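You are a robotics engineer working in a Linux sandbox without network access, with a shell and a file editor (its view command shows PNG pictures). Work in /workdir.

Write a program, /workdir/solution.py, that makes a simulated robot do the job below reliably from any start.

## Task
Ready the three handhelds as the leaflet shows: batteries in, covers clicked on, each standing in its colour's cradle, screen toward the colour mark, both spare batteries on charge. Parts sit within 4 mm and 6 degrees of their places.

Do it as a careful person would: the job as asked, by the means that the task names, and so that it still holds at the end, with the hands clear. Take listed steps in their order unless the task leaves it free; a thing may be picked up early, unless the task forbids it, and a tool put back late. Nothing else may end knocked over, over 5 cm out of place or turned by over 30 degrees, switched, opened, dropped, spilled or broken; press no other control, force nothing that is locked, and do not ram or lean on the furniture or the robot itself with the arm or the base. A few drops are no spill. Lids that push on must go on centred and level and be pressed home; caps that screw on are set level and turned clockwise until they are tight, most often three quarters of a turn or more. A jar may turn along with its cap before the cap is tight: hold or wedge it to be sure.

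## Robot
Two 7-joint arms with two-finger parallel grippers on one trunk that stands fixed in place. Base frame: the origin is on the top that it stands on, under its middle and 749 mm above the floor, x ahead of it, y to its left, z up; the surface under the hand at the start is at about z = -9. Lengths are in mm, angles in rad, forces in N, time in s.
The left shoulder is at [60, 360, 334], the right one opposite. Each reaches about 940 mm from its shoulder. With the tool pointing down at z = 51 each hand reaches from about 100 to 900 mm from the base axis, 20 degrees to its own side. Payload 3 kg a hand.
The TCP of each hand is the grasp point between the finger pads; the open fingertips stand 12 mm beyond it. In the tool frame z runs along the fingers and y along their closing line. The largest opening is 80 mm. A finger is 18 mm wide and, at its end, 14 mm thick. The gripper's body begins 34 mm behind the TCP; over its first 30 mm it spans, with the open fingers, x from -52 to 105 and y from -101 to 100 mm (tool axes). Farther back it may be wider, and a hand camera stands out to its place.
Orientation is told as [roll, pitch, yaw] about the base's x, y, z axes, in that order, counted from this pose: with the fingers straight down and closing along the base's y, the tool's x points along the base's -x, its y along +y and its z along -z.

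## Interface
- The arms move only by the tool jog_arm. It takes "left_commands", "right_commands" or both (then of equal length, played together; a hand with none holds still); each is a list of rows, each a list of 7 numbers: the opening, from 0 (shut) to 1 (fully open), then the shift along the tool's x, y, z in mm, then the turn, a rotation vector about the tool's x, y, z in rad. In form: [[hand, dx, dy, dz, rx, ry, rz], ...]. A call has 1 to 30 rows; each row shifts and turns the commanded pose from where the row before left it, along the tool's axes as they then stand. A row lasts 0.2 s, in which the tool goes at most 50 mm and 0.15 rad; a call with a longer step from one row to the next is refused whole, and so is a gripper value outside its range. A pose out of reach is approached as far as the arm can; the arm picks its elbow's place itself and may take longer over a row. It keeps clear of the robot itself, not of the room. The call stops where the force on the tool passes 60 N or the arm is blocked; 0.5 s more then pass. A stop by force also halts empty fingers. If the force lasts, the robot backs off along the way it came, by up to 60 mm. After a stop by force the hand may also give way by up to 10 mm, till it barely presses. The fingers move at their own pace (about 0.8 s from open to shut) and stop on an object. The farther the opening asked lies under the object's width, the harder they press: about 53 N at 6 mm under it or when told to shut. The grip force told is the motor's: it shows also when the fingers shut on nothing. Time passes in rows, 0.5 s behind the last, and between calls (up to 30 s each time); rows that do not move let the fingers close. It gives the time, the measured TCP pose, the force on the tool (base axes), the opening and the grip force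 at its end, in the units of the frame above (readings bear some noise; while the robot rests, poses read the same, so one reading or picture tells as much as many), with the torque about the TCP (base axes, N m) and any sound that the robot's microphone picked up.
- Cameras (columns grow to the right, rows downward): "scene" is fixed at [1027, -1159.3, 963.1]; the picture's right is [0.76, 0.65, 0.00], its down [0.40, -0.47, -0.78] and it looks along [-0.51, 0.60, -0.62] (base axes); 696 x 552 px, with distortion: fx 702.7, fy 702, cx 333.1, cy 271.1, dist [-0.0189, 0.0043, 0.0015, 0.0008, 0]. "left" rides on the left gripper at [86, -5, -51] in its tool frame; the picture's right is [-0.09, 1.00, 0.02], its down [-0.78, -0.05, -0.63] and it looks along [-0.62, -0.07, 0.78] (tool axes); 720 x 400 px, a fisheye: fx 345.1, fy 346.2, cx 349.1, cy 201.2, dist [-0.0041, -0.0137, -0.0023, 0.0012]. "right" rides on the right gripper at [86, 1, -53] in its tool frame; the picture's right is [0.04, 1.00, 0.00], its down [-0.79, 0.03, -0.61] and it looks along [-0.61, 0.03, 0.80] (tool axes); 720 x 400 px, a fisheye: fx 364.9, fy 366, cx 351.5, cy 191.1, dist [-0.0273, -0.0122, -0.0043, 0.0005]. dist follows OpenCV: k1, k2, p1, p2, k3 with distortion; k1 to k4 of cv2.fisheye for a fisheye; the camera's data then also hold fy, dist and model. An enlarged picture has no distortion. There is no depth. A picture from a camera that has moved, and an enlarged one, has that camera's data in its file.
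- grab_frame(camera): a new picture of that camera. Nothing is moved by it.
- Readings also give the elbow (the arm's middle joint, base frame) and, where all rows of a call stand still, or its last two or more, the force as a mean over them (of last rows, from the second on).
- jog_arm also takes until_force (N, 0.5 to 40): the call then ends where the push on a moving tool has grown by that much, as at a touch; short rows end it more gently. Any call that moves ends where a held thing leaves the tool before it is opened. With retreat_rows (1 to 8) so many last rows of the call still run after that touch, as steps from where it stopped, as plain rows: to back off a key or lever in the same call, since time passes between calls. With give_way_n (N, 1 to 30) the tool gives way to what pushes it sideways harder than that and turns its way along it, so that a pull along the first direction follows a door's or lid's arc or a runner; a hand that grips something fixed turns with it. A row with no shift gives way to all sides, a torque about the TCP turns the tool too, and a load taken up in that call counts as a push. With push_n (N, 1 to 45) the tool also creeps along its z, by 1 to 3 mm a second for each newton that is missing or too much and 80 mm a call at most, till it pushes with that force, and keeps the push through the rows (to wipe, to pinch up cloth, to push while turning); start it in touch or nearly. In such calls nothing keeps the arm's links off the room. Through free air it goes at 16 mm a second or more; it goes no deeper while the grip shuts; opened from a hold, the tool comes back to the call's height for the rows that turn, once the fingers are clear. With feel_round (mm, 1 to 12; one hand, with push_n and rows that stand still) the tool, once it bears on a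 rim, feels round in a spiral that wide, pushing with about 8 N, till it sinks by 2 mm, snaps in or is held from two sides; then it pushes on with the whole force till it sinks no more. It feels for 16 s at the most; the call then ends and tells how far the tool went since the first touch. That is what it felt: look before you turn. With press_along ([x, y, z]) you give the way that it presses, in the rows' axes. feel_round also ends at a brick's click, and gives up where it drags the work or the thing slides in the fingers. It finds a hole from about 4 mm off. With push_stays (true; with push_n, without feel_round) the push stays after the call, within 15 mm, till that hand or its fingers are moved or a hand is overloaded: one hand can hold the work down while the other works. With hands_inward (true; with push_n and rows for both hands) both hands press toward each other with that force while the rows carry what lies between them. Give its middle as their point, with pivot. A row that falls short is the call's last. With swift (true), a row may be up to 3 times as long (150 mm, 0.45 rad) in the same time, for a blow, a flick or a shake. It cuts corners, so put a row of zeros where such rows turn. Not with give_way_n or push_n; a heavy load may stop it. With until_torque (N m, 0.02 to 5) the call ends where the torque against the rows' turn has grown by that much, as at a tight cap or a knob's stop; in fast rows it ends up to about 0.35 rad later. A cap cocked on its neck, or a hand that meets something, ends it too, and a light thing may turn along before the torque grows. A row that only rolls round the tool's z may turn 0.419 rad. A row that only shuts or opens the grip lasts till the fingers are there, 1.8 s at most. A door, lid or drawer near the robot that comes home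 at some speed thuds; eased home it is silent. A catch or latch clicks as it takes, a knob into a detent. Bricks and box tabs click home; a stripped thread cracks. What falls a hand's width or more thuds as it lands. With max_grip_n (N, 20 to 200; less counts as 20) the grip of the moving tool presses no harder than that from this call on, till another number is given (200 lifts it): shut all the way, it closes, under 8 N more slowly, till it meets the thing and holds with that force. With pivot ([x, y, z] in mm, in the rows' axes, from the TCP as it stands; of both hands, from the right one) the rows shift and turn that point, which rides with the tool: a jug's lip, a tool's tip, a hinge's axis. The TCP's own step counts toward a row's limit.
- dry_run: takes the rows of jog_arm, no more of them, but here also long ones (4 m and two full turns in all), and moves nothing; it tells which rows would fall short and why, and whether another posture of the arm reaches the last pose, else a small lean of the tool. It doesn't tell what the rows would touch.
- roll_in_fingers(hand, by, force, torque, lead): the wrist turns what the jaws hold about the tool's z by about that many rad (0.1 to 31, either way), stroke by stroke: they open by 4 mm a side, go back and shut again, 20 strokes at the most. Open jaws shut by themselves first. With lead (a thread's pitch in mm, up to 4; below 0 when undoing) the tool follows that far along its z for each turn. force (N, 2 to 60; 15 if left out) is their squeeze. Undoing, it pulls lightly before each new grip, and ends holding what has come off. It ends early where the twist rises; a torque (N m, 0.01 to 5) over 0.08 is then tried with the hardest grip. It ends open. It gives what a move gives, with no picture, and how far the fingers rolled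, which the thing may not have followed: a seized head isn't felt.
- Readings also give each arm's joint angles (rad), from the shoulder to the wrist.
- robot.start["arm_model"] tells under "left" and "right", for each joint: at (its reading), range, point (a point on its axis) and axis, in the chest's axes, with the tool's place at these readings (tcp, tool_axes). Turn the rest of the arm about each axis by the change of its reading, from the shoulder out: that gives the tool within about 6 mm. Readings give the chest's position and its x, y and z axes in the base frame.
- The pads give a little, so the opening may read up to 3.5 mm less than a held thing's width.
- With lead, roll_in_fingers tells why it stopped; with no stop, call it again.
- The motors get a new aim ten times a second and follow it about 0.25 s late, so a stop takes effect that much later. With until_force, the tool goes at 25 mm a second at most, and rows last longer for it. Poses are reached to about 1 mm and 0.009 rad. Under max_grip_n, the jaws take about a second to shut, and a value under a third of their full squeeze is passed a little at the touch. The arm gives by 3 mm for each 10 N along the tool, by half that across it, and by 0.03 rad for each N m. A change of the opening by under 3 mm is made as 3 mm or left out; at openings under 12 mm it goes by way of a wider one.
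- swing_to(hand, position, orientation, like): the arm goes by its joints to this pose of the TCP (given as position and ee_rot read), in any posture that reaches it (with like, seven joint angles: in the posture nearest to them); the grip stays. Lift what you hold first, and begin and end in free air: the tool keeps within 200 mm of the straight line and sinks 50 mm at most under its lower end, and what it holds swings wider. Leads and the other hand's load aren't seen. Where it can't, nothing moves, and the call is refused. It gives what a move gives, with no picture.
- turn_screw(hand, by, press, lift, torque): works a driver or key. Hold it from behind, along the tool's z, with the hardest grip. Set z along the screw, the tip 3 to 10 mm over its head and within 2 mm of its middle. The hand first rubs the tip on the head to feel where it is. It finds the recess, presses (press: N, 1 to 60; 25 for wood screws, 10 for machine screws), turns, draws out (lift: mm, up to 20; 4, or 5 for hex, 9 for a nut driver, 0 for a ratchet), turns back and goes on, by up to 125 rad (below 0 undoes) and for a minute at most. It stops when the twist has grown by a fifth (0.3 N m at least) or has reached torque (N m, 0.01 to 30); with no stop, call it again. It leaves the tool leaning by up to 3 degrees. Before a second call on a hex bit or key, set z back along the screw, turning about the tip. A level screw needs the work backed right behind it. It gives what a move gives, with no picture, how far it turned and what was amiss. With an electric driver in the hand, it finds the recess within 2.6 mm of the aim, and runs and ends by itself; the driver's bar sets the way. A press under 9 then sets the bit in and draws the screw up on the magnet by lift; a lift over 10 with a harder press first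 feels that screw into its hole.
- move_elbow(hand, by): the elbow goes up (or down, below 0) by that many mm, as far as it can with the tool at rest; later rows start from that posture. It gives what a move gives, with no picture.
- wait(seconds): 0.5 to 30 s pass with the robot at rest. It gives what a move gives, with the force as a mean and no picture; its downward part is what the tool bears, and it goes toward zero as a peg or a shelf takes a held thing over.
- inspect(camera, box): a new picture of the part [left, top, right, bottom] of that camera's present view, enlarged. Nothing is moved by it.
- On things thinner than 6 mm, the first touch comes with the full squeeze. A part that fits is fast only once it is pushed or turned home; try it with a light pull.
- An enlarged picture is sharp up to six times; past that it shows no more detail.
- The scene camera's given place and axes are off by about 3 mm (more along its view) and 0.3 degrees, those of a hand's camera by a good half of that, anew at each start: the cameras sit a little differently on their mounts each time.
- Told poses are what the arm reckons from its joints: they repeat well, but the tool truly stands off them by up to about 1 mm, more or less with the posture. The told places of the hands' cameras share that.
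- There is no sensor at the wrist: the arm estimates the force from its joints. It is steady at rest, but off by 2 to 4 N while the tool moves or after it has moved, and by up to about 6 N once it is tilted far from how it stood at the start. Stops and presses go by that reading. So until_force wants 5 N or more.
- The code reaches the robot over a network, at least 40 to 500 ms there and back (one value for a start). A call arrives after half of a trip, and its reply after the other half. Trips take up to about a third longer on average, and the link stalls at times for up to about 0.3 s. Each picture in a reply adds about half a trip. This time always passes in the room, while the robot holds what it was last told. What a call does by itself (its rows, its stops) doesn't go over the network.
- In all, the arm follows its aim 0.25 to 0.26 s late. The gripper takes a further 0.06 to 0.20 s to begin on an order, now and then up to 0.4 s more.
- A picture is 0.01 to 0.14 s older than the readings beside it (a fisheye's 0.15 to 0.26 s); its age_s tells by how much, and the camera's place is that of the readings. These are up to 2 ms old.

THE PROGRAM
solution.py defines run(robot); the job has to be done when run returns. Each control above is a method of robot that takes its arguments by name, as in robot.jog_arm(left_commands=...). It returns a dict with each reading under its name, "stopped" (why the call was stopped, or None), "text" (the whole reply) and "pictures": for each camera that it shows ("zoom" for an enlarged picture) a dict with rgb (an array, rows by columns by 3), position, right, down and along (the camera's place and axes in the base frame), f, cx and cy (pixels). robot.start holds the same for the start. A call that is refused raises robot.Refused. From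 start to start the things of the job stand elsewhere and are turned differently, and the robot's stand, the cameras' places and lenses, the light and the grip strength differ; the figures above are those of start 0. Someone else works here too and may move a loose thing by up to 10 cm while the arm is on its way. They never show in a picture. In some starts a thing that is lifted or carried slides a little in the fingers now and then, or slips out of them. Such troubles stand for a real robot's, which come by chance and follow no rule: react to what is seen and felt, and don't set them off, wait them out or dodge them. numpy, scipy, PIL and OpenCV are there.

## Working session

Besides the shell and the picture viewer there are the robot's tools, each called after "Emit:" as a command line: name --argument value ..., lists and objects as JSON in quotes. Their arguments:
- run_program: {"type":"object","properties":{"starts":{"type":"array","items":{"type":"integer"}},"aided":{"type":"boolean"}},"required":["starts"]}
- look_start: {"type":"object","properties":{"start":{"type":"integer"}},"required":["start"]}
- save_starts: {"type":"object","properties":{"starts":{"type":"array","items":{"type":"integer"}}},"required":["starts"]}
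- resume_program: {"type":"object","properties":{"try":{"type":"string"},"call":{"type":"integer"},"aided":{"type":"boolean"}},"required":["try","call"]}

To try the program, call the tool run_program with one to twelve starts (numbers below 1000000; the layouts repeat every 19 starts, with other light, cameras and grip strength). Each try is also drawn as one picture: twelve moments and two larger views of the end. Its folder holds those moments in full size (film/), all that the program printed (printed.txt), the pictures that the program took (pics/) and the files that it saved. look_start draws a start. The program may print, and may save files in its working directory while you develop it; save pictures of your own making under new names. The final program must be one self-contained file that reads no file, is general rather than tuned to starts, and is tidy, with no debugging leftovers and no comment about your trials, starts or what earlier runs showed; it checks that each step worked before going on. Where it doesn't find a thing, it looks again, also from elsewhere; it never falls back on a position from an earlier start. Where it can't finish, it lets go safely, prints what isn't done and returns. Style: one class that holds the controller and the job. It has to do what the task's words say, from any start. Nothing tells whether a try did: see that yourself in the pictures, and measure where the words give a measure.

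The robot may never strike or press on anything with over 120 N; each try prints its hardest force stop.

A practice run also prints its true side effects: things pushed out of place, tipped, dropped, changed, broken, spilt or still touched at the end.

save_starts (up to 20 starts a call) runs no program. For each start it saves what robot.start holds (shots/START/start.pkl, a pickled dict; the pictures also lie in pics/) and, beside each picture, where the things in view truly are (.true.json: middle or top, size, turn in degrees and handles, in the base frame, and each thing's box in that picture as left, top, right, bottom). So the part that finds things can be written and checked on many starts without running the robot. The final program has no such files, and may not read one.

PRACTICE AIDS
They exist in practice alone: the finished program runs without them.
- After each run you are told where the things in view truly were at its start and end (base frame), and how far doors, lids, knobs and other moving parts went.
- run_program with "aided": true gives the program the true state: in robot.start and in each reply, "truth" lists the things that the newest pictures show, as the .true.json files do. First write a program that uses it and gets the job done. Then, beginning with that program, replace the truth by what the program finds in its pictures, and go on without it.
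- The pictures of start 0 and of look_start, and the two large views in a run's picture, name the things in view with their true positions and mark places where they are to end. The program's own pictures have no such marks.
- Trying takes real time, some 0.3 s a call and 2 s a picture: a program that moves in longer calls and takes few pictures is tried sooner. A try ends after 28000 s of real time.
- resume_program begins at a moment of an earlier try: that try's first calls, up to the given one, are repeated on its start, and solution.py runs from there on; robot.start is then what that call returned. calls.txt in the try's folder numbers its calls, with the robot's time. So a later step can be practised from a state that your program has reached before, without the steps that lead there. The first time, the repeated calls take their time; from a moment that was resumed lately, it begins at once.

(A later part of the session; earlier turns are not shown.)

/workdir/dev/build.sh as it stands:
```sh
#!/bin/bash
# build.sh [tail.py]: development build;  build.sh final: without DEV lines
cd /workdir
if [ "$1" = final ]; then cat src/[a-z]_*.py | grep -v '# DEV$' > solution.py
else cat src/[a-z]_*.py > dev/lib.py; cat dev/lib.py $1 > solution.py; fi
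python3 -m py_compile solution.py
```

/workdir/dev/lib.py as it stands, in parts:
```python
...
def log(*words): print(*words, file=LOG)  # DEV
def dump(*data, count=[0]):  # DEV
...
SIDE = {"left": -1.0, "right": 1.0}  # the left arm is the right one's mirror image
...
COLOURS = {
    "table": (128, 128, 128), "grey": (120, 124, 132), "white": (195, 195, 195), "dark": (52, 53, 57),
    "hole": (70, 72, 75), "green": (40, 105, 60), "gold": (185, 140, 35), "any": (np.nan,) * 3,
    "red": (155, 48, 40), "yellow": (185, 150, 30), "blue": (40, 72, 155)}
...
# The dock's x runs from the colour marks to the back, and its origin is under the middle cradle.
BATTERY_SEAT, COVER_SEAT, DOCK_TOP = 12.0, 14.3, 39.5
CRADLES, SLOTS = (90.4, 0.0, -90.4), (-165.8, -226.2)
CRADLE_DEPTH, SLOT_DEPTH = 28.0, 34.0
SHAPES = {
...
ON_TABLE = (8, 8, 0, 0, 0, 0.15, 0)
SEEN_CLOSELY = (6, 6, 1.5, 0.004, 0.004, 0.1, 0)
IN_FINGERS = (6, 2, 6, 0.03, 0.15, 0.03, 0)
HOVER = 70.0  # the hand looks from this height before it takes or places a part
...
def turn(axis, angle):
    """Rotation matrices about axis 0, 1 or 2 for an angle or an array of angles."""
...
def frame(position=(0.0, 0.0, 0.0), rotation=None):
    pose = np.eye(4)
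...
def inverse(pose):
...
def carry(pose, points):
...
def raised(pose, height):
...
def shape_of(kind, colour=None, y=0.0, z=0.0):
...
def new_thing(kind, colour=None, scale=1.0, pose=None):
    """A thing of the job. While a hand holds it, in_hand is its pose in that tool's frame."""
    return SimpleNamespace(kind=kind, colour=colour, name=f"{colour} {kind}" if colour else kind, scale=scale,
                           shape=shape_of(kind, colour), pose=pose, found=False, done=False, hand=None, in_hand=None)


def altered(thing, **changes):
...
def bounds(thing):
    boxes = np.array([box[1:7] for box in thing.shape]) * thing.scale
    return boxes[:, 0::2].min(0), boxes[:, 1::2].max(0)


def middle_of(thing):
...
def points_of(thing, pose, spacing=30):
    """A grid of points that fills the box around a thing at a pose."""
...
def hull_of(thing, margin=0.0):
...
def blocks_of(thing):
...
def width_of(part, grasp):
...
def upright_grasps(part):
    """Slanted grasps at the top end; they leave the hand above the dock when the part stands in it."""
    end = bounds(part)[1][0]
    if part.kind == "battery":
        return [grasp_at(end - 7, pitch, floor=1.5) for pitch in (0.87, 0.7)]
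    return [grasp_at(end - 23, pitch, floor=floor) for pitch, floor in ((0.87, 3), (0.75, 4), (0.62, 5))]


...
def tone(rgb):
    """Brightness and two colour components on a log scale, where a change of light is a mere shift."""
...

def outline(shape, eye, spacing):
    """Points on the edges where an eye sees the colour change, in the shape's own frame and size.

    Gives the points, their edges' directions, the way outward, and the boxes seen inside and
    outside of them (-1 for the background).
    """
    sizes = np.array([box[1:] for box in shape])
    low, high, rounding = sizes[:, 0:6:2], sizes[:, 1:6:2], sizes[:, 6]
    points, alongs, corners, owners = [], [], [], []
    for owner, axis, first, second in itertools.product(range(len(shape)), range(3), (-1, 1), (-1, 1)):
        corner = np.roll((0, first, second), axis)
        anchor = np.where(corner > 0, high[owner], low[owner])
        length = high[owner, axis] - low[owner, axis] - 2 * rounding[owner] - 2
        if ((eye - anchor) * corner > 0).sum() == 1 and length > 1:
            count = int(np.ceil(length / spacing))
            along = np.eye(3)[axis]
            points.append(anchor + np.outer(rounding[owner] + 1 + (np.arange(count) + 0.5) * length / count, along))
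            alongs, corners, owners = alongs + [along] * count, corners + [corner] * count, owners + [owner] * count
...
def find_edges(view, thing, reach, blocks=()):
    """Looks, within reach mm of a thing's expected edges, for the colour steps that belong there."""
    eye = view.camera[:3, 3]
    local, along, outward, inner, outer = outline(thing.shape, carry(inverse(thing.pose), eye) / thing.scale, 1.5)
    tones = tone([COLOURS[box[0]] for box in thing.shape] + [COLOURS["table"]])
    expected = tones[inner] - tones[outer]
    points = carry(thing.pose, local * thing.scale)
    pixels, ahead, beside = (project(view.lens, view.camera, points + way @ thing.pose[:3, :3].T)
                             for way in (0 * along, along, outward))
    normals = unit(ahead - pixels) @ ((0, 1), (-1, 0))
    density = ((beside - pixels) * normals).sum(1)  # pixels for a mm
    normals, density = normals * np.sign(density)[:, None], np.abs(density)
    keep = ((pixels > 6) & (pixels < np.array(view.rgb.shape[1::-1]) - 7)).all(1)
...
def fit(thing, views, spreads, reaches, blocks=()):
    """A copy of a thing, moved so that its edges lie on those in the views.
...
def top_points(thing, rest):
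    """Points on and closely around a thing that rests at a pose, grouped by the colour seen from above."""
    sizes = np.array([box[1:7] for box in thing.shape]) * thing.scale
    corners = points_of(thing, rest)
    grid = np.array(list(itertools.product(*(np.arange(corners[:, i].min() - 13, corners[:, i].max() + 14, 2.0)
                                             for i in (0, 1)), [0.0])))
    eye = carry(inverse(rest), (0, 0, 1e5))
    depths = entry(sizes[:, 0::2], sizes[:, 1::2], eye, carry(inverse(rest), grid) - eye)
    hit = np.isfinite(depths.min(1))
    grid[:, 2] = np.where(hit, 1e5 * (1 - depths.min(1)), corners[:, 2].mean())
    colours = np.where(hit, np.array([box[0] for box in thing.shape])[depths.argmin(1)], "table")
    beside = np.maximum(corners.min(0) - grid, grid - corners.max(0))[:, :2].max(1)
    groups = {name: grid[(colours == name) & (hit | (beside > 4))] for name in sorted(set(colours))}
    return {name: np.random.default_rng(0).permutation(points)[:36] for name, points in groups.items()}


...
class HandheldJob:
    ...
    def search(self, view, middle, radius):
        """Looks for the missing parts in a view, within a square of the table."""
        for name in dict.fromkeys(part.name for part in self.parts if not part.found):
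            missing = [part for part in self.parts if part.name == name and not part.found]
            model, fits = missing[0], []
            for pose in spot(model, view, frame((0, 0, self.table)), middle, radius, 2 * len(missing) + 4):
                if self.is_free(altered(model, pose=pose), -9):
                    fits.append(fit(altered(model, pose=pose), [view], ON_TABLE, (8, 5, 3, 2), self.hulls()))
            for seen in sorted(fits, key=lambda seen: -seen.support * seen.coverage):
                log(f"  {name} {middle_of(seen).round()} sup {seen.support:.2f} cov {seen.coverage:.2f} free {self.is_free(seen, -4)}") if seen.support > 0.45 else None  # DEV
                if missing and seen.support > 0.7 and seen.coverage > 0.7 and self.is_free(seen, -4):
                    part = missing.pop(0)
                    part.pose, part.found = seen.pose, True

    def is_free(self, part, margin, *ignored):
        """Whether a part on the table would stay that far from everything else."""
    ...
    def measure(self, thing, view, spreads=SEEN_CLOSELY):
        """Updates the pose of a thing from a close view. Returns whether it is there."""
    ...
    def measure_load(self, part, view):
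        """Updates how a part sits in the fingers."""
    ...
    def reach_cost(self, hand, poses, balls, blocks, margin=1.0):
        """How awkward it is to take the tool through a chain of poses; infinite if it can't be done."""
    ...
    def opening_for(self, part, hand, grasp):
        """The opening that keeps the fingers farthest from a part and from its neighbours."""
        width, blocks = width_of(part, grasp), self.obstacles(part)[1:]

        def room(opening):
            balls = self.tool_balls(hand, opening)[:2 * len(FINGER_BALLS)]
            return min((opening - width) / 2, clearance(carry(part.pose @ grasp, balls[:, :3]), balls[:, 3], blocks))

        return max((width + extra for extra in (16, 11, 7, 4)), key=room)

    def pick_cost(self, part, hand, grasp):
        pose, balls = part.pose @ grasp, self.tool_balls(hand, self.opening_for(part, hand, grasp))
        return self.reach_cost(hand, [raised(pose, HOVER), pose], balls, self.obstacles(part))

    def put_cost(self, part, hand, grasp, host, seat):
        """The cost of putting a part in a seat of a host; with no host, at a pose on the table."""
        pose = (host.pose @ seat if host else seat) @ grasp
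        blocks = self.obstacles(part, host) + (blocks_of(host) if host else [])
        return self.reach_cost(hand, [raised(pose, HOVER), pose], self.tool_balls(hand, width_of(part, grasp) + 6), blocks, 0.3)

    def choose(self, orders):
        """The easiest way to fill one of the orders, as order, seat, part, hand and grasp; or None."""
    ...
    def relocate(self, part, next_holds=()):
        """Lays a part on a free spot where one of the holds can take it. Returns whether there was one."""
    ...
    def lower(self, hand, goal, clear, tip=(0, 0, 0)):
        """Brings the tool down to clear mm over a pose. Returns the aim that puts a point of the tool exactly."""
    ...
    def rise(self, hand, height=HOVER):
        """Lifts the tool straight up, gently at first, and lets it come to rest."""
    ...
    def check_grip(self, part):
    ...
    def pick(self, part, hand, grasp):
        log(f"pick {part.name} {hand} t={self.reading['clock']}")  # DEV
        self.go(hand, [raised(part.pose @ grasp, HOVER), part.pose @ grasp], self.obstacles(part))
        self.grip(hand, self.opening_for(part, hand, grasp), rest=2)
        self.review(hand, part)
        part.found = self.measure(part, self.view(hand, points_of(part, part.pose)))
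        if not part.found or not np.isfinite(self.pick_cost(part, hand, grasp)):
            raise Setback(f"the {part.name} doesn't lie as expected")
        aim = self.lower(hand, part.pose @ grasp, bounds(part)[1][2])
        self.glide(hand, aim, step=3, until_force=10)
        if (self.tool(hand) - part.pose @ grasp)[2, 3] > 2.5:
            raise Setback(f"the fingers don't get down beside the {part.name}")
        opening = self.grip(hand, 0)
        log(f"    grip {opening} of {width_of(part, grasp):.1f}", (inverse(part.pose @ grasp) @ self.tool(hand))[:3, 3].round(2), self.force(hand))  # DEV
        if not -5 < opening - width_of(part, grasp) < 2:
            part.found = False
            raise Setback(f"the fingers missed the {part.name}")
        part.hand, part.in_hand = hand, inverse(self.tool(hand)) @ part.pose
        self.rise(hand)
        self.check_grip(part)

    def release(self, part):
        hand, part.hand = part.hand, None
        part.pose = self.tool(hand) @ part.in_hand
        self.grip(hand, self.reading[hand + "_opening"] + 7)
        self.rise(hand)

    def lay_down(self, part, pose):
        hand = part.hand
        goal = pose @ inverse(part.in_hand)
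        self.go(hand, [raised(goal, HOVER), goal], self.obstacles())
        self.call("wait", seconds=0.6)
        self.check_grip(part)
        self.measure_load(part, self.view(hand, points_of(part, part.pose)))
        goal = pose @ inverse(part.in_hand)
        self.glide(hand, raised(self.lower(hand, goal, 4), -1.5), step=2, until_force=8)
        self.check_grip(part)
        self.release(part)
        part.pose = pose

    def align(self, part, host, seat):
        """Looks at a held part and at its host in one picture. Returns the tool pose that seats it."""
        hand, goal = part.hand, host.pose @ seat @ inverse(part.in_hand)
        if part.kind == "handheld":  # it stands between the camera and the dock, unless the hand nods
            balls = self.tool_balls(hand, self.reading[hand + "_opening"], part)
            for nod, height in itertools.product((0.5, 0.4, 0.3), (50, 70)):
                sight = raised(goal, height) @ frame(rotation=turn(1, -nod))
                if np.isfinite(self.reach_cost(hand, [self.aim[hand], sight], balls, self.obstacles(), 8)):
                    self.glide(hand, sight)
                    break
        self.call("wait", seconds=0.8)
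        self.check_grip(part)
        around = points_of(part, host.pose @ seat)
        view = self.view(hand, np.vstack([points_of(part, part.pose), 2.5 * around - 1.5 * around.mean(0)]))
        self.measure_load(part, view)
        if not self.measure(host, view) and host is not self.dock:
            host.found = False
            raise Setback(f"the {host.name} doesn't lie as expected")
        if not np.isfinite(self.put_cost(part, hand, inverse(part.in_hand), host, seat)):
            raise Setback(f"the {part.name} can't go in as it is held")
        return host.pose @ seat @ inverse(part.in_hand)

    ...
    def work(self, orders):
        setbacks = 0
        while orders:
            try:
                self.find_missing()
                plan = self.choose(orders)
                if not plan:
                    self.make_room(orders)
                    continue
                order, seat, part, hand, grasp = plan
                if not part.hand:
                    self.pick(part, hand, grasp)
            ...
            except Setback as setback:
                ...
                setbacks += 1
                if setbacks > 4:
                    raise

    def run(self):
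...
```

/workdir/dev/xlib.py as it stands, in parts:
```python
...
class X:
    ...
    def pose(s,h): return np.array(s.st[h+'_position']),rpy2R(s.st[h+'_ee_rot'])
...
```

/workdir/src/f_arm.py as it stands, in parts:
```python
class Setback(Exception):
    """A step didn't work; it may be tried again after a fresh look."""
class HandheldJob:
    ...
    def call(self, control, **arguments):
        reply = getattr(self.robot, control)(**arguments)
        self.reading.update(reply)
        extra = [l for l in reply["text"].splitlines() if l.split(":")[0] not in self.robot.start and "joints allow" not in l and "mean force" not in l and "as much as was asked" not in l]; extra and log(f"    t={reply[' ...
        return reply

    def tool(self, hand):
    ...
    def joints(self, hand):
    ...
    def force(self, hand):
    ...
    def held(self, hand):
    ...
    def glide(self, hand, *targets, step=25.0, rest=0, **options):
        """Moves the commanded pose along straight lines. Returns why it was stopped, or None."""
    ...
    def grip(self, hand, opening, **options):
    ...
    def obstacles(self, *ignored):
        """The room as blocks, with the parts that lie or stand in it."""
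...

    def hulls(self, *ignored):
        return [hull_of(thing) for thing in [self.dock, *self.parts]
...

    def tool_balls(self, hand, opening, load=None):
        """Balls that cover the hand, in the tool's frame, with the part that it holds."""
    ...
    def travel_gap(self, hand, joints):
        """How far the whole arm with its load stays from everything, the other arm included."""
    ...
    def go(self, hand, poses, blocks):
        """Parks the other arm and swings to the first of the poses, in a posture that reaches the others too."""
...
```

View /workdir/dev/a.png

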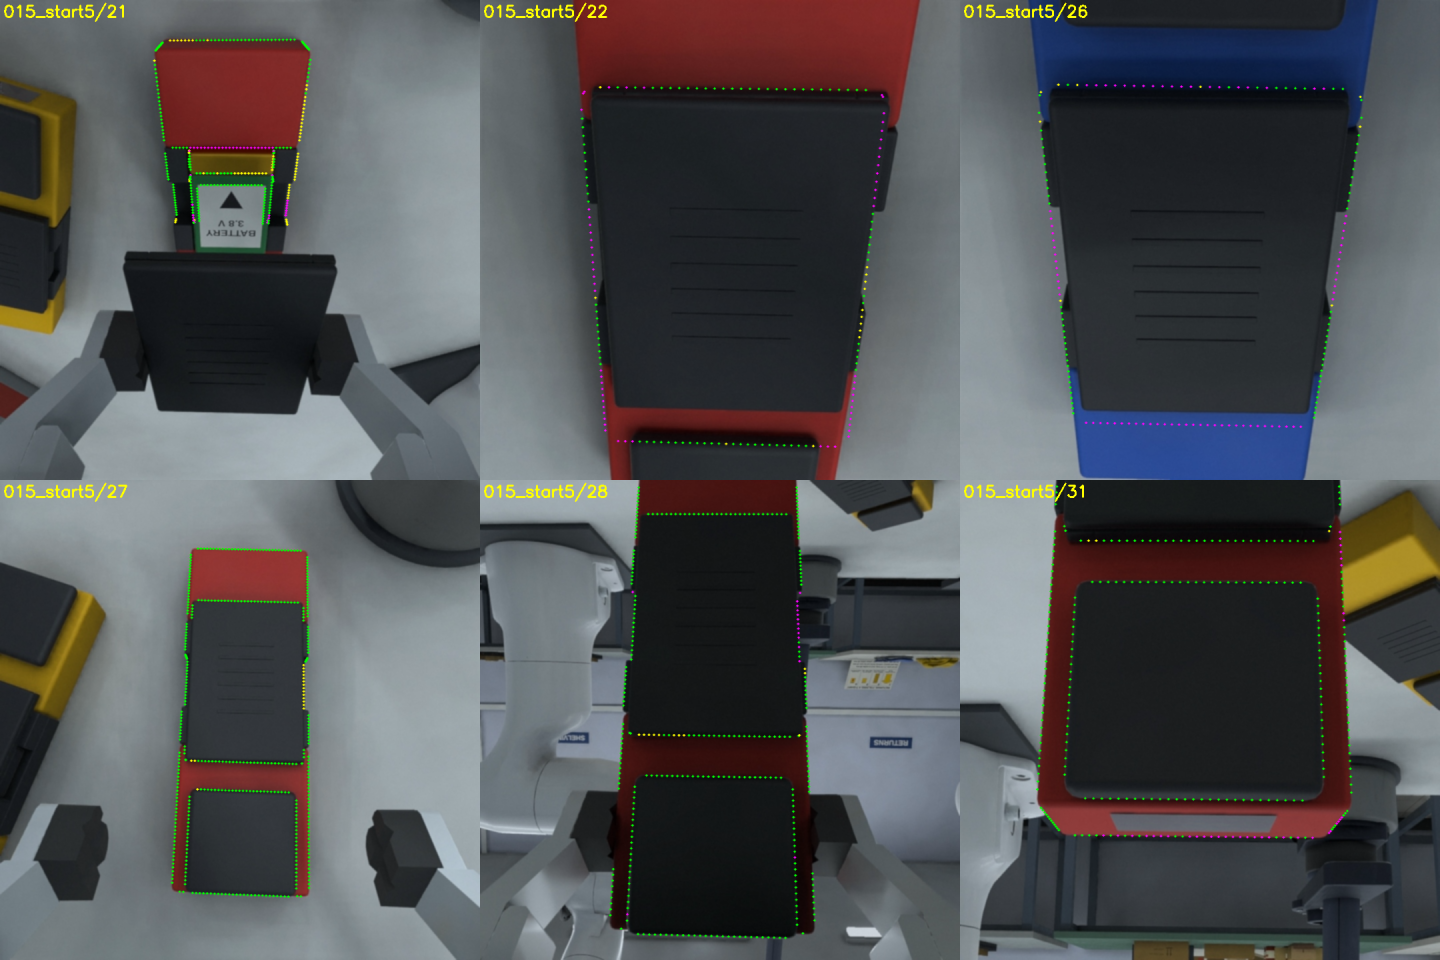

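```bash
cd /workdir; python3 - <<'EOF'
def sub(f,*pairs):
    s=open(f'src/{f}.py').read()
    for a,b in zip(pairs[::2],pairs[1::2]):
        assert a in s,(f,a)
        s=s.replace(a,b)
    open(f'src/{f}.py','w').write(s)
open('dev/sub.py','w').write('''def sub(f,*pairs):
    s=open(f'/workdir/src/{f}.py').read()
    for a,b in zip(pairs[::2],pairs[1::2]):
        assert a in s,(f,a)
        s=s.replace(a,b)
    open(f'/workdir/src/{f}.py','w').write(s)
def cut(f,a,b,new):
    s=open(f'/workdir/src/{f}.py').read()
    i=s.index(a); k=s.index(b,i+1) if b else len(s)
    open(f'/workdir/src/{f}.py','w').write(s[:i]+new+s[k:])
''')
sub('c_shapes','12.0, 14.3, 39.5','12.0, 13.9, 39.5','28.0, 34.0','27.0, 34.0','(6, 6, 1.5, 0.004, 0.004, 0.1, 0)','(6, 6, 1.5, 0, 0, 0.1, 0)\nIN_SEAT = (2, 1.5, 2, 0.02, 0.05, 0.03, 0)')
sub('e_things','''    """A thing of the job. While a hand holds it, in_hand is its pose in that tool's frame."""''','''    """A thing of the job.

    attached holds the boxes of the things that it is put together with, and host the thing that it
    was put into. While a hand holds it, in_hand is its pose in that tool's frame.
    """''',
'shape=shape_of(kind, colour), pose=pose, found=False, done=False, hand=None, in_hand=None)','shape=shape_of(kind, colour), attached=[], host=None, pose=pose,\n                           found=False, done=False, hand=None, in_hand=None)',
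'for box in thing.shape]) * thing.scale','for box in thing.shape + thing.attached]) * thing.scale',
'end - 7,','end - 6,')
sub('e_vision','def outline(shape, eye, spacing):','def outline(shape, own, eye, spacing):',
'''Points on the edges where an eye sees the colour change, in the shape's own frame and size.''','''Points where an eye sees the colour change along the edges of a shape's first own boxes, in the shape's frame.''',
'itertools.product(range(len(shape)), range(3)','itertools.product(range(own), range(3)',
'''    eye = view.camera[:3, 3]
    local, along, outward, inner, outer = outline(thing.shape, carry(inverse(thing.pose), eye) / thing.scale, 1.5)
    tones = tone([COLOURS[box[0]] for box in thing.shape]''','''    eye, shape = view.camera[:3, 3], thing.shape + thing.attached
    local, along, outward, inner, outer = outline(shape, len(thing.shape), carry(inverse(thing.pose), eye) / thing.scale, 1.5)
    tones = tone([COLOURS[box[0]] for box in shape]''',
'''    sizes = np.array([box[1:7] for box in thing.shape]) * thing.scale
    corners''','''    shape = thing.shape + thing.attached
    sizes = np.array([box[1:7] for box in shape]) * thing.scale
    corners''','np.array([box[0] for box in thing.shape])[depths','np.array([box[0] for box in shape])[depths')
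sub('f_arm','''        self.reading.update(reply)
''','''        self.reading.update({"heard": "", **reply})
''','''    def hulls(self''','''    def obstacles_at(self, part, host):
        """The room for a hand that works on a part, with the part's host, if any, in full detail."""
        return self.obstacles(part, host) + (blocks_of(host) if host else [])

    def hulls(self''')
sub('h_plan','self.obstacles(part)[1:]\n\n        def room','self.obstacles_at(part, part.host)[1:]\n\n        def room',
'balls, self.obstacles(part))','balls, self.obstacles_at(part, part.host))',
'''        blocks = self.obstacles(part, host) + (blocks_of(host) if host else [])
        return self.reach_cost(hand, [raised(pose, HOVER), pose], self.tool_balls(hand, width_of(part, grasp) + 6), blocks, 0.3)
''','''        balls = self.tool_balls(hand, width_of(part, grasp) + 6)
        return self.reach_cost(hand, [raised(pose, HOVER), raised(pose, 3 * (host is self.dock))], balls,
                               self.obstacles_at(part, host), 0.3)
''')
exec(open('dev/sub.py').read())
cut('i_handle','    def release',None,'''    def release(self, part):
        hand, part.hand = part.hand, None
        part.pose = self.tool(hand) @ part.in_hand
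        self.grip(hand, self.reading[hand + "_opening"] + 7)
        self.rise(hand)

    def lay_down(self, part, pose):
        hand = part.hand
        goal = pose @ inverse(part.in_hand)
        self.go(hand, [raised(goal, HOVER), goal], self.obstacles())
        self.call("wait", seconds=0.6)
        self.check_grip(part)
        self.measure_load(part, self.view(hand, points_of(part, part.pose)))
        goal = pose @ inverse(part.in_hand)
        self.glide(hand, raised(self.lower(hand, goal, 4), -1.5), step=2, until_force=8)
        self.check_grip(part)
        self.release(part)
        part.pose = pose

    def align(self, part, host, seat):
        """Looks at a held part and at its host in one picture. Returns the tool pose that seats it."""
        hand, goal = part.hand, host.pose @ seat @ inverse(part.in_hand)
        if part.kind == "handheld":  # the dock is out of the camera's sight unless the hand nods
            balls = self.tool_balls(hand, self.reading[hand + "_opening"], part)
            for nod, height in itertools.product((0.55, 0.45, 0.35), (45, 70)):
                sight = raised(goal, height) @ frame(rotation=turn(1, nod))
                if np.isfinite(self.reach_cost(hand, [sight], balls, self.obstacles(), 10)):
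                    self.glide(hand, raised(goal, HOVER) @ frame(rotation=turn(1, nod / 2)), sight)
                    log(f"    nod {nod} {height}")  # DEV
                    break
        self.call("wait", seconds=0.8)
        self.check_grip(part)
        around = points_of(part, host.pose @ seat)
        view = self.view(hand, np.vstack([points_of(part, part.pose), 2.5 * around - 1.5 * around.mean(0)]))
        self.measure_load(part, view)
        if not self.measure(host, view) and host is not self.dock:
            host.found = False
            raise Setback(f"the {host.name} doesn't lie as expected")
        if not np.isfinite(self.put_cost(part, hand, inverse(part.in_hand), host, seat)):
            raise Setback(f"the {part.name} can't go in as it is held")
        return host.pose @ seat @ inverse(part.in_hand)

    def enter(self, part, host, seat, depth):
        """Lowers a held part into its seat, whose rim is depth mm above home, till it meets resistance."""
        hand, goal = part.hand, host.pose @ seat @ inverse(part.in_hand)
        self.go(hand, [raised(goal, HOVER), goal], self.obstacles(host))
        for offset in ((0, 0), (0, 0), (1, 0), (-1, 0), (0, 1), (0, -1)):
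            goal = frame(host.pose[:3, :2] @ offset) @ self.align(part, host, seat)
            points = points_of(part, goal @ part.in_hand)
            tip = carry(inverse(goal), points[points[:, 2] < points[:, 2].min() + 2].mean(0))
            self.glide(hand, raised(goal, depth + 26))
            aim = self.lower(hand, goal, depth + 3, tip)
            self.glide(hand, raised(aim, -2), step=2, until_force=9)
            log("    in", (carry(self.tool(hand), tip) - carry(goal, tip)).round(2), self.force(hand))  # DEV
            self.check_grip(part)
            if (self.tool(hand) - goal)[2, 3] < 0.8 * depth:
                return
            log("JAM")  # DEV
            self.glide(hand, raised(aim, HOVER))
        self.relocate(part)
        raise Setback(f"the {part.name} catches on the rim")

    def press(self, hand, force):
        """Pushes straight down until something snaps or the force is reached, and eases off. Returns whether it snapped."""
        begin, idle, snapped = self.aim[hand], self.force(hand)[2], False
        while not snapped and (begin - self.aim[hand])[2, 3] < 36:
            missing = force - (self.force(hand)[2] - min(idle, 3))
            stopped = missing < 4 or self.glide(hand, raised(self.aim[hand], -min(missing / 3.5, 7)), step=1.5, rest=1)
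            snapped = any(sound in str(self.reading["heard"]) for sound in ("snap", "click"))
            if stopped:
                break
        log("    press", (self.tool(hand) - begin)[:3, 3].round(1), self.force(hand), snapped)  # DEV
        self.glide(hand, raised(begin, (self.tool(hand) - begin)[2, 3]), step=5)
        return snapped

    def press_on_top(self, hand, part):
        """Presses a part home with the shut fingers. Returns whether it snapped."""
        hover, opening = self.aim[hand], self.opening[hand]
        points, tips = points_of(part, part.pose), np.array([(-9, 0, 12), (9, 0, 12)]) @ hover[:3, :3].T
        top = (*points[:, :2].mean(0), points[:, 2].max())
        touch = frame(top - tips[tips[:, 2] < tips[:, 2].min() + 3].mean(0), hover[:3, :3])
        self.grip(hand, 0)
        self.lower(hand, touch, 6)
        touched = self.glide(hand, raised(touch, -12), step=2, until_force=9)
        snapped = bool(touched) and self.press(hand, 54)
        self.glide(hand, raised(self.aim[hand], 30), hover)
        self.grip(hand, opening, rest=2)
        return snapped

    def is_home(self, hand, part, host, seat):
        """Whether a new picture shows a part fully in its seat."""
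        around = points_of(part, host.pose @ seat)
        view = self.view(hand, 2.5 * around - 1.5 * around.mean(0))
        if host is self.dock:
            seen = fit(part, [view], IN_SEAT, (5, 3, 1.5, 0.8), [hull_of(host, 1)])
        else:
            height = seat[2, 3] / host.scale
            whole = altered(host, attached=host.attached + shape_of(part.kind, z=height))
            whole = fit(whole, [view], SEEN_CLOSELY, (5, 3, 1.5, 0.8))
            host.pose = whole.pose if whole.support > 0.7 else host.pose
            model = altered(part, pose=host.pose @ frame(seat[:3, 3]), attached=shape_of(host.kind, host.colour, z=-height))
            seen = max((fit(altered(model, pose=raised(model.pose, proud)), [view], IN_SEAT, (3, 1.5, 0.8)) for proud in (0, 5)),
                       key=lambda seen: seen.support)
        error = middle_of(altered(part, pose=seen.pose)) - around.mean(0)
        log(f"  home {error.round(2)} tilt {1000 * np.linalg.norm(seen.pose[2, :3] - (host.pose @ seat)[2, :3]):.0f} sup {seen.support:.2f} cov {seen.coverage:.2f} [{dump(part, seen, view, IN_SEAT, [])}]")  # DEV
        if seen.support > 0.6:
            part.pose = seen.pose
        return seen.support > 0.6 and error[2] < 2 and np.linalg.norm(error) < 4

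    def insert(self, part, host, seat, depth):
        """Puts a held part into its seat, presses it home, lets go, and checks that it sits."""
        log(f"insert {part.name} t={self.reading['clock']}")  # DEV
        hand = part.hand
        self.enter(part, host, seat, depth)
        latched = self.press(hand, 12 if host is self.dock else 50) or part.kind != "cover"
        self.release(part)
        part.host = host
        if not (self.is_home(hand, part, host, seat) and latched) or (host is self.dock and part.kind == "battery"):
            latched = self.press_on_top(hand, part) or latched
            if not (self.is_home(hand, part, host, seat) and latched) and not (host is self.dock and part.kind == "battery"):
                raise Setback(f"the {part.name} isn't home")
        part.done = True
        if host is not self.dock:
            host.attached = host.attached + shape_of(part.kind, z=seat[2, 3] / host.scale)
            self.parts = [other for other in self.parts if other is not part]

    def recover(self):
        """Takes the hands clear after a setback, and notes a part that was lost."""
        for hand in SIDE:
            part = self.held(hand)
            if part and self.reading[hand + "_opening"] < width_of(part, inverse(part.in_hand)) - 8:
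                part.pose, part.hand, part.found = self.tool(hand) @ part.in_hand, None, False
            if not self.held(hand) and self.opening[hand] == 0:
                self.grip(hand, self.reading[hand + "_opening"] + 12)
            balls = self.tool_balls(hand, self.reading[hand + "_opening"], self.held(hand))
            lowest = (carry(self.tool(hand), balls[:, :3])[:, 2] - balls[:, 3]).min()
            if lowest < self.table + 55 or self.travel_gap(hand, self.joints(hand)) < 5:
                self.rise(hand)

''')
sub('i_handle','part.hand, part.in_hand = hand, inverse','part.host, part.hand, part.in_hand = None, hand, inverse')
sub('j_job','''                if setbacks > 4:
                    raise
''','''                self.recover()
                if setbacks > 4:
                    raise
''','''                plan = self.choose(orders)
''','''                import pickle; pickle.dump(({k: v for k, v in vars(self).items() if k not in ("robot", "lenses", "reading")}, {k: v for k, v in self.reading.items() if k != "pictures"}, orders), open(f"state{int(self.reading['clock']):04d}.pkl", "wb"))  # DEV
                plan = self.choose(orders)
''')
sub('g_look','''                log(f"  {name} {middle_of(seen).round()} sup {seen.support:.2f} cov {seen.coverage:.2f} free {self.is_free(seen, -4)}") if seen.support > 0.45 else None  # DEV''','''                log(f"  spot {name} {middle_of(seen).round()} sup {seen.support:.2f} cov {seen.coverage:.2f}") if seen.support > 0.45 and self.is_free(seen, -4) else None  # DEV''')
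EOF
dev/build.sh
```

```text
(no output)
```

Emit:
run_program --starts '[3,9]'

```text
start 3: the program ran to its end; ended at 788 s after 584 calls; force stops 0; side effects: pack cover is still touched; picture: runs/016_start3/film.png
truly, at the start (base frame, mm): red handheld middle [140.0, 1.0, 10.0], turned 2.0 degrees; battery middle [302.0, -241.0, 2.0], turned 115.0 degrees; yellow handheld middle [200.0, -140.0, 10.0], turned 91.0 degrees; battery middle [237.0, -358.0, 2.0], turned 173.0 degrees; blue handheld middle [293.0, 31.0, 10.0], turned -87.0 degrees; battery middle [341.0, -98.0, 2.0], turned -24.0 degrees; battery middle [296.0, 224.0, 2.0], turned 1.0 degrees; battery middle [411.0, -466.0, 2.0], turned 66.0 degrees; battery cover middle [415.0, 354.0, 3.0], turned 77.0 degrees; battery cover middle [200.0, 133.0, 3.0], turned 38.0 degrees; battery cover middle [399.0, -323.0, 3.0], turned 85.0 degrees; leaflet middle [655.0, 71.0, 139.0], turned -93.0 degrees
truly, at the end (base frame, mm): red handheld middle [311.0, 180.0, 10.0], turned 3.0 degrees; yellow handheld middle [292.0, 357.0, 590.0], turned -104.0 degrees; battery middle [237.0, -358.0, 2.0], turned 173.0 degrees; blue handheld middle [292.0, 31.0, 10.0], turned -87.0 degrees; battery middle [281.0, 31.0, 14.0], turned -87.0 degrees; battery middle [411.0, -466.0, 2.0], turned 66.0 degrees; battery cover middle [415.0, 354.0, 3.0], turned 77.0 degrees; battery cover middle [312.0, 168.0, 18.0], turned 3.0 degrees; battery cover middle [281.0, 359.0, 598.0], turned -104.0 degrees
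solution.py:428: RuntimeWarning: invalid value encountered in divide
  return ((pixels - edges.pixels) * edges.normals).sum(1) / edges.density
Stopped: the yellow handheld doesn't lie as expected

start 9: the program crashed; ended at 232 s after 149 calls; force stops 0; side effects: none; picture: runs/016_start9/film.png
truly, at the start (base frame, mm): red handheld middle [232.0, 133.0, 13.0], turned 45.0 degrees; battery middle [302.0, -199.0, 6.0], turned -161.0 degrees; yellow handheld middle [231.0, 4.0, 13.0], turned -98.0 degrees; battery middle [443.0, -413.0, 6.0], turned -28.0 degrees; blue handheld middle [206.0, -103.0, 13.0], turned 94.0 degrees; battery middle [211.0, -186.0, 6.0], turned -16.0 degrees; battery middle [473.0, 286.0, 6.0], turned -51.0 degrees; battery middle [298.0, -298.0, 6.0], turned 47.0 degrees; battery cover middle [229.0, 324.0, 7.0], turned -33.0 degrees; battery cover middle [254.0, 411.0, 7.0], turned -19.0 degrees; battery cover middle [305.0, -411.0, 7.0], turned 160.0 degrees; leaflet middle [663.0, -32.0, 137.0], turned -93.0 degrees
truly, at the end (base frame, mm): red handheld middle [234.0, 134.0, 13.0], turned 44.0 degrees; battery middle [302.0, -199.0, 6.0], turned -161.0 degrees; yellow handheld middle [230.0, 5.0, 13.0], turned -98.0 degrees; battery middle [443.0, -413.0, 6.0], turned -28.0 degrees; blue handheld middle [206.0, -103.0, 13.0], turned 94.0 degrees; battery middle [220.0, 6.0, 17.0], turned -98.0 degrees; battery middle [217.0, -103.0, 17.0], turned 94.0 degrees; battery cover middle [229.0, 324.0, 7.0], turned -33.0 degrees; battery cover middle [254.0, 411.0, 7.0], turned -19.0 degrees; battery cover middle [242.0, 126.0, 20.0], turned -136.0 degrees
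Stopped: no clear way for the left arm
Traceback (most recent call last):
  File "solution.py", line 1353, in run
    HandheldJob(robot).run()
    ~~~~~~~~~~~~~~~~~~~~~~^^
  File "solution.py", line 1349, in run
    self.park(hand)
    ~~~~~~~~~^^^^^^
  File "solution.py", line 673, in park
    self.swing(hand, posture)
    ~~~~~~~~~~^^^^^^^^^^^^^^^
  File "solution.py", line 642, in swing
    way = self.find_way(hand, goal, barred)
  File "solution.py", line 759, in find_way
    raise Setback(f"no clear way for the {hand} arm")
<run_path>.Setback: no clear way for the left arm
```

```bash
cd /workdir; cat > dev/brief.sh <<'EOF'
#!/bin/bash
# brief.sh RUNPREFIX: only the unusual lines of the logs
for d in /workdir/runs/$1*; do echo "== $(basename $d): inserts $(grep -c '^insert' $d/log.txt) reloc $(grep -c '^relocate' $d/log.txt) searches $(grep -c '^search' $d/log.txt)"
grep -E "SETBACK|JAM|refused|gone|t=[0-9.]* (jog|swing|wait)" $d/log.txt | grep -v "\['heard: snap'\]" | tr -s ' ' | cut -c1-${2:-150} | uniq -c | head -${3:-12}; done
EOF
chmod +x dev/brief.sh; dev/brief.sh 016; grep -hE "home|nod|see dock" runs/016_start3/log.txt | tr -s ' '; tail -32 runs/016_start9/log.txt | tr -s ' ' | cut -c1-150
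```

```text
== 016_start3: inserts 9 reloc 2 searches 132
      1 SETBACK the fingers missed the battery
      1 SETBACK the cover isn't home
      1 SETBACK the yellow handheld doesn't lie as expected
      1  refused it found no way there; nothing moved [[0.41, -0.1, 0.15, 2.06, -0.42, 1.13, -2.0], [0.79, 0.49, 0.71, 1.98, -0.72, 0.35, -2.69]]
      1  refused it found no way there; nothing moved [[0.52, 0.06, 0.42, 2.17, -0.4, 0.95, -2.51], [0.79, 0.49, 0.71, 1.98, -0.72, 0.35, -2.69]]
      1  refused it found no way there; nothing moved [[0.54, 0.13, 0.33, 2.11, -0.44, 0.58, -2.46], [0.79, 0.49, 0.71, 1.98, -0.72, 0.35, -2.69]]
      1  refused it found no way there; nothing moved [[0.72, 0.34, 0.43, 2.18, -0.47, 0.6, -2.5], [0.79, 0.49, 0.71, 1.98, -0.72, 0.35, -2.69]]
      1  refused it found no way there; nothing moved [[0.85, 0.5, 0.57, 2.03, -0.48, 0.65, -2.69], [0.79, 0.49, 0.71, 1.98, -0.72, 0.35, -2.69]]
      1  refused it found no way there; nothing moved [[0.01, -0.9, -0.0, 2.1, -0.0, 1.94, -0.29], [1.12, 0.65, 0.3, 1.41, 0.32, 1.25, 1.2]]
      1  refused it found no way there; nothing moved [[0.54, -0.13, 0.17, 1.76, 0.16, 1.59, 0.45], [1.12, 0.65, 0.3, 1.41, 0.32, 1.25, 1.2]]
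      1  refused it found no way there; nothing moved [[0.63, 0.24, 0.26, 1.65, 0.09, 1.4, 0.79], [1.12, 0.65, 0.3, 1.41, 0.32, 1.25, 1.2]]
      1  refused it found no way there; nothing moved [[0.67, 0.23, 0.21, 1.5, 0.1, 1.55, 0.8], [1.12, 0.65, 0.3, 1.41, 0.32, 1.25, 1.2]]
== 016_start9: inserts 4 reloc 4 searches 5
      1  refused it found no way there; nothing moved [[0.58, 0.26, -0.97, 2.7, -2.49, -0.36, 0.93], [0.71, 0.05, -0.65, 2.63, -1.99, 0.0, 0.31]]
      1 SETBACK the cover doesn't lie as expected
      3 SETBACK no clear way for the left arm
      1  t=222.0 jog_arm ['left hand out of reach, approached as far as the arm can: row 3 (row 3: the arm is stretched; short by 4.0 mm and 0.0 rad)']
      1  t=223.3 jog_arm ['right hand out of reach, approached as far as the arm can: row 4 (row 4: the arm would meet the other arm; short by 23.0 mm and 0.0
      1 SETBACK no clear way for the left arm
      1  t=230.9 jog_arm ['left hand out of reach, approached as far as the arm can: row 1 (row 1: the arm is stretched; short by 3.0 mm and 0.0 rad)']
      1  t=232.1 jog_arm ['right hand out of reach, approached as far as the arm can: row 3 (row 3: the arm would meet the other arm; short by 12.0 mm and 0.0
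 home [-0.36 0.16 1.08] tilt 3 sup 0.99 cov 1.00 [5]
 home [-0.3 0.02 0.42] tilt 11 sup 0.99 cov 1.00 [9]
 home [-0.09 0.05 0.28] tilt 6 sup 0.99 cov 1.00 [17]
 home [-0.53 -1.15 0.86] tilt 7 sup 1.00 cov 1.00 [21]
 home [0.52 0.37 0.35] tilt 4 sup 1.00 cov 1.00 [25]
 home [-0.12 -0.16 0.15] tilt 4 sup 1.00 cov 1.00 [26]
SETBACK the cover isn't home
 refused it found no way there; nothing moved [[0.58, 0.26, -0.97, 2.7, -2.49, -0.36, 0.93], [0.71, 0.05, -0.65, 2.63, -1.99, 0.0, 0.31]]
 see cover d [ 0.16 0.03 -0.48] r [ 2. 5. -1.] sup 0.96 cov 0.68 [14]
 see red handheld d [-0.04 -0.07 -0.02] r [ 0. 0. -1.] sup 0.85 cov 0.48 [15]
 lower [-0.3 -0.15 0.24] [ 5. -1. -3.]
 in [0.38 0.47 1.18] [-1.2 1. 1.4]
 t=190.9 jog_arm ['heard: snap']
 press [ 0.2 0.6 -1.1] [-2.2 -1.2 14.1] True
 home [2.25 1.11 0.5 ] tilt 0 sup 1.00 cov 1.00 [16]
choose cost 3.45 ("the yellow handheld's cover", 'right', array([255., 411., 6.]))
pick cover right t=195.0
 see cover d [-0.29 -1.87 0.2 ] r [0. 0. 3.] sup 1.00 cov 1.00 [17]
SETBACK the cover doesn't lie as expected
choose cost inf None
relocate cover right [231. 325.] -> [281. 271.] cost 1.96
pick cover right t=206.7
SETBACK no clear way for the left arm
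choose cost inf None
relocate cover right [231. 325.] -> [281. 271.] cost 1.96
pick cover right t=213.8
SETBACK no clear way for the left arm
choose cost inf None
relocate cover right [231. 325.] -> [281. 271.] cost 1.96
pick cover right t=218.3
SETBACK no clear way for the left arm
 t=222.0 jog_arm ['left hand out of reach, approached as far as the arm can: row 3 (row 3: the arm is stretched; short by 4.0 mm and 0.0 rad)']
 t=223.3 jog_arm ['right hand out of reach, approached as far as the arm can: row 4 (row 4: the arm would meet the other arm; short by 23.0 mm and 0.0
choose cost inf None
relocate cover right [231. 325.] -> [281. 271.] cost 1.97
pick cover right t=223.3
SETBACK no clear way for the left arm
 t=230.9 jog_arm ['left hand out of reach, approached as far as the arm can: row 1 (row 1: the arm is stretched; short by 3.0 mm and 0.0 rad)']
 t=232.1 jog_arm ['right hand out of reach, approached as far as the arm can: row 3 (row 3: the arm would meet the other arm; short by 12.0 mm and 0.0
```

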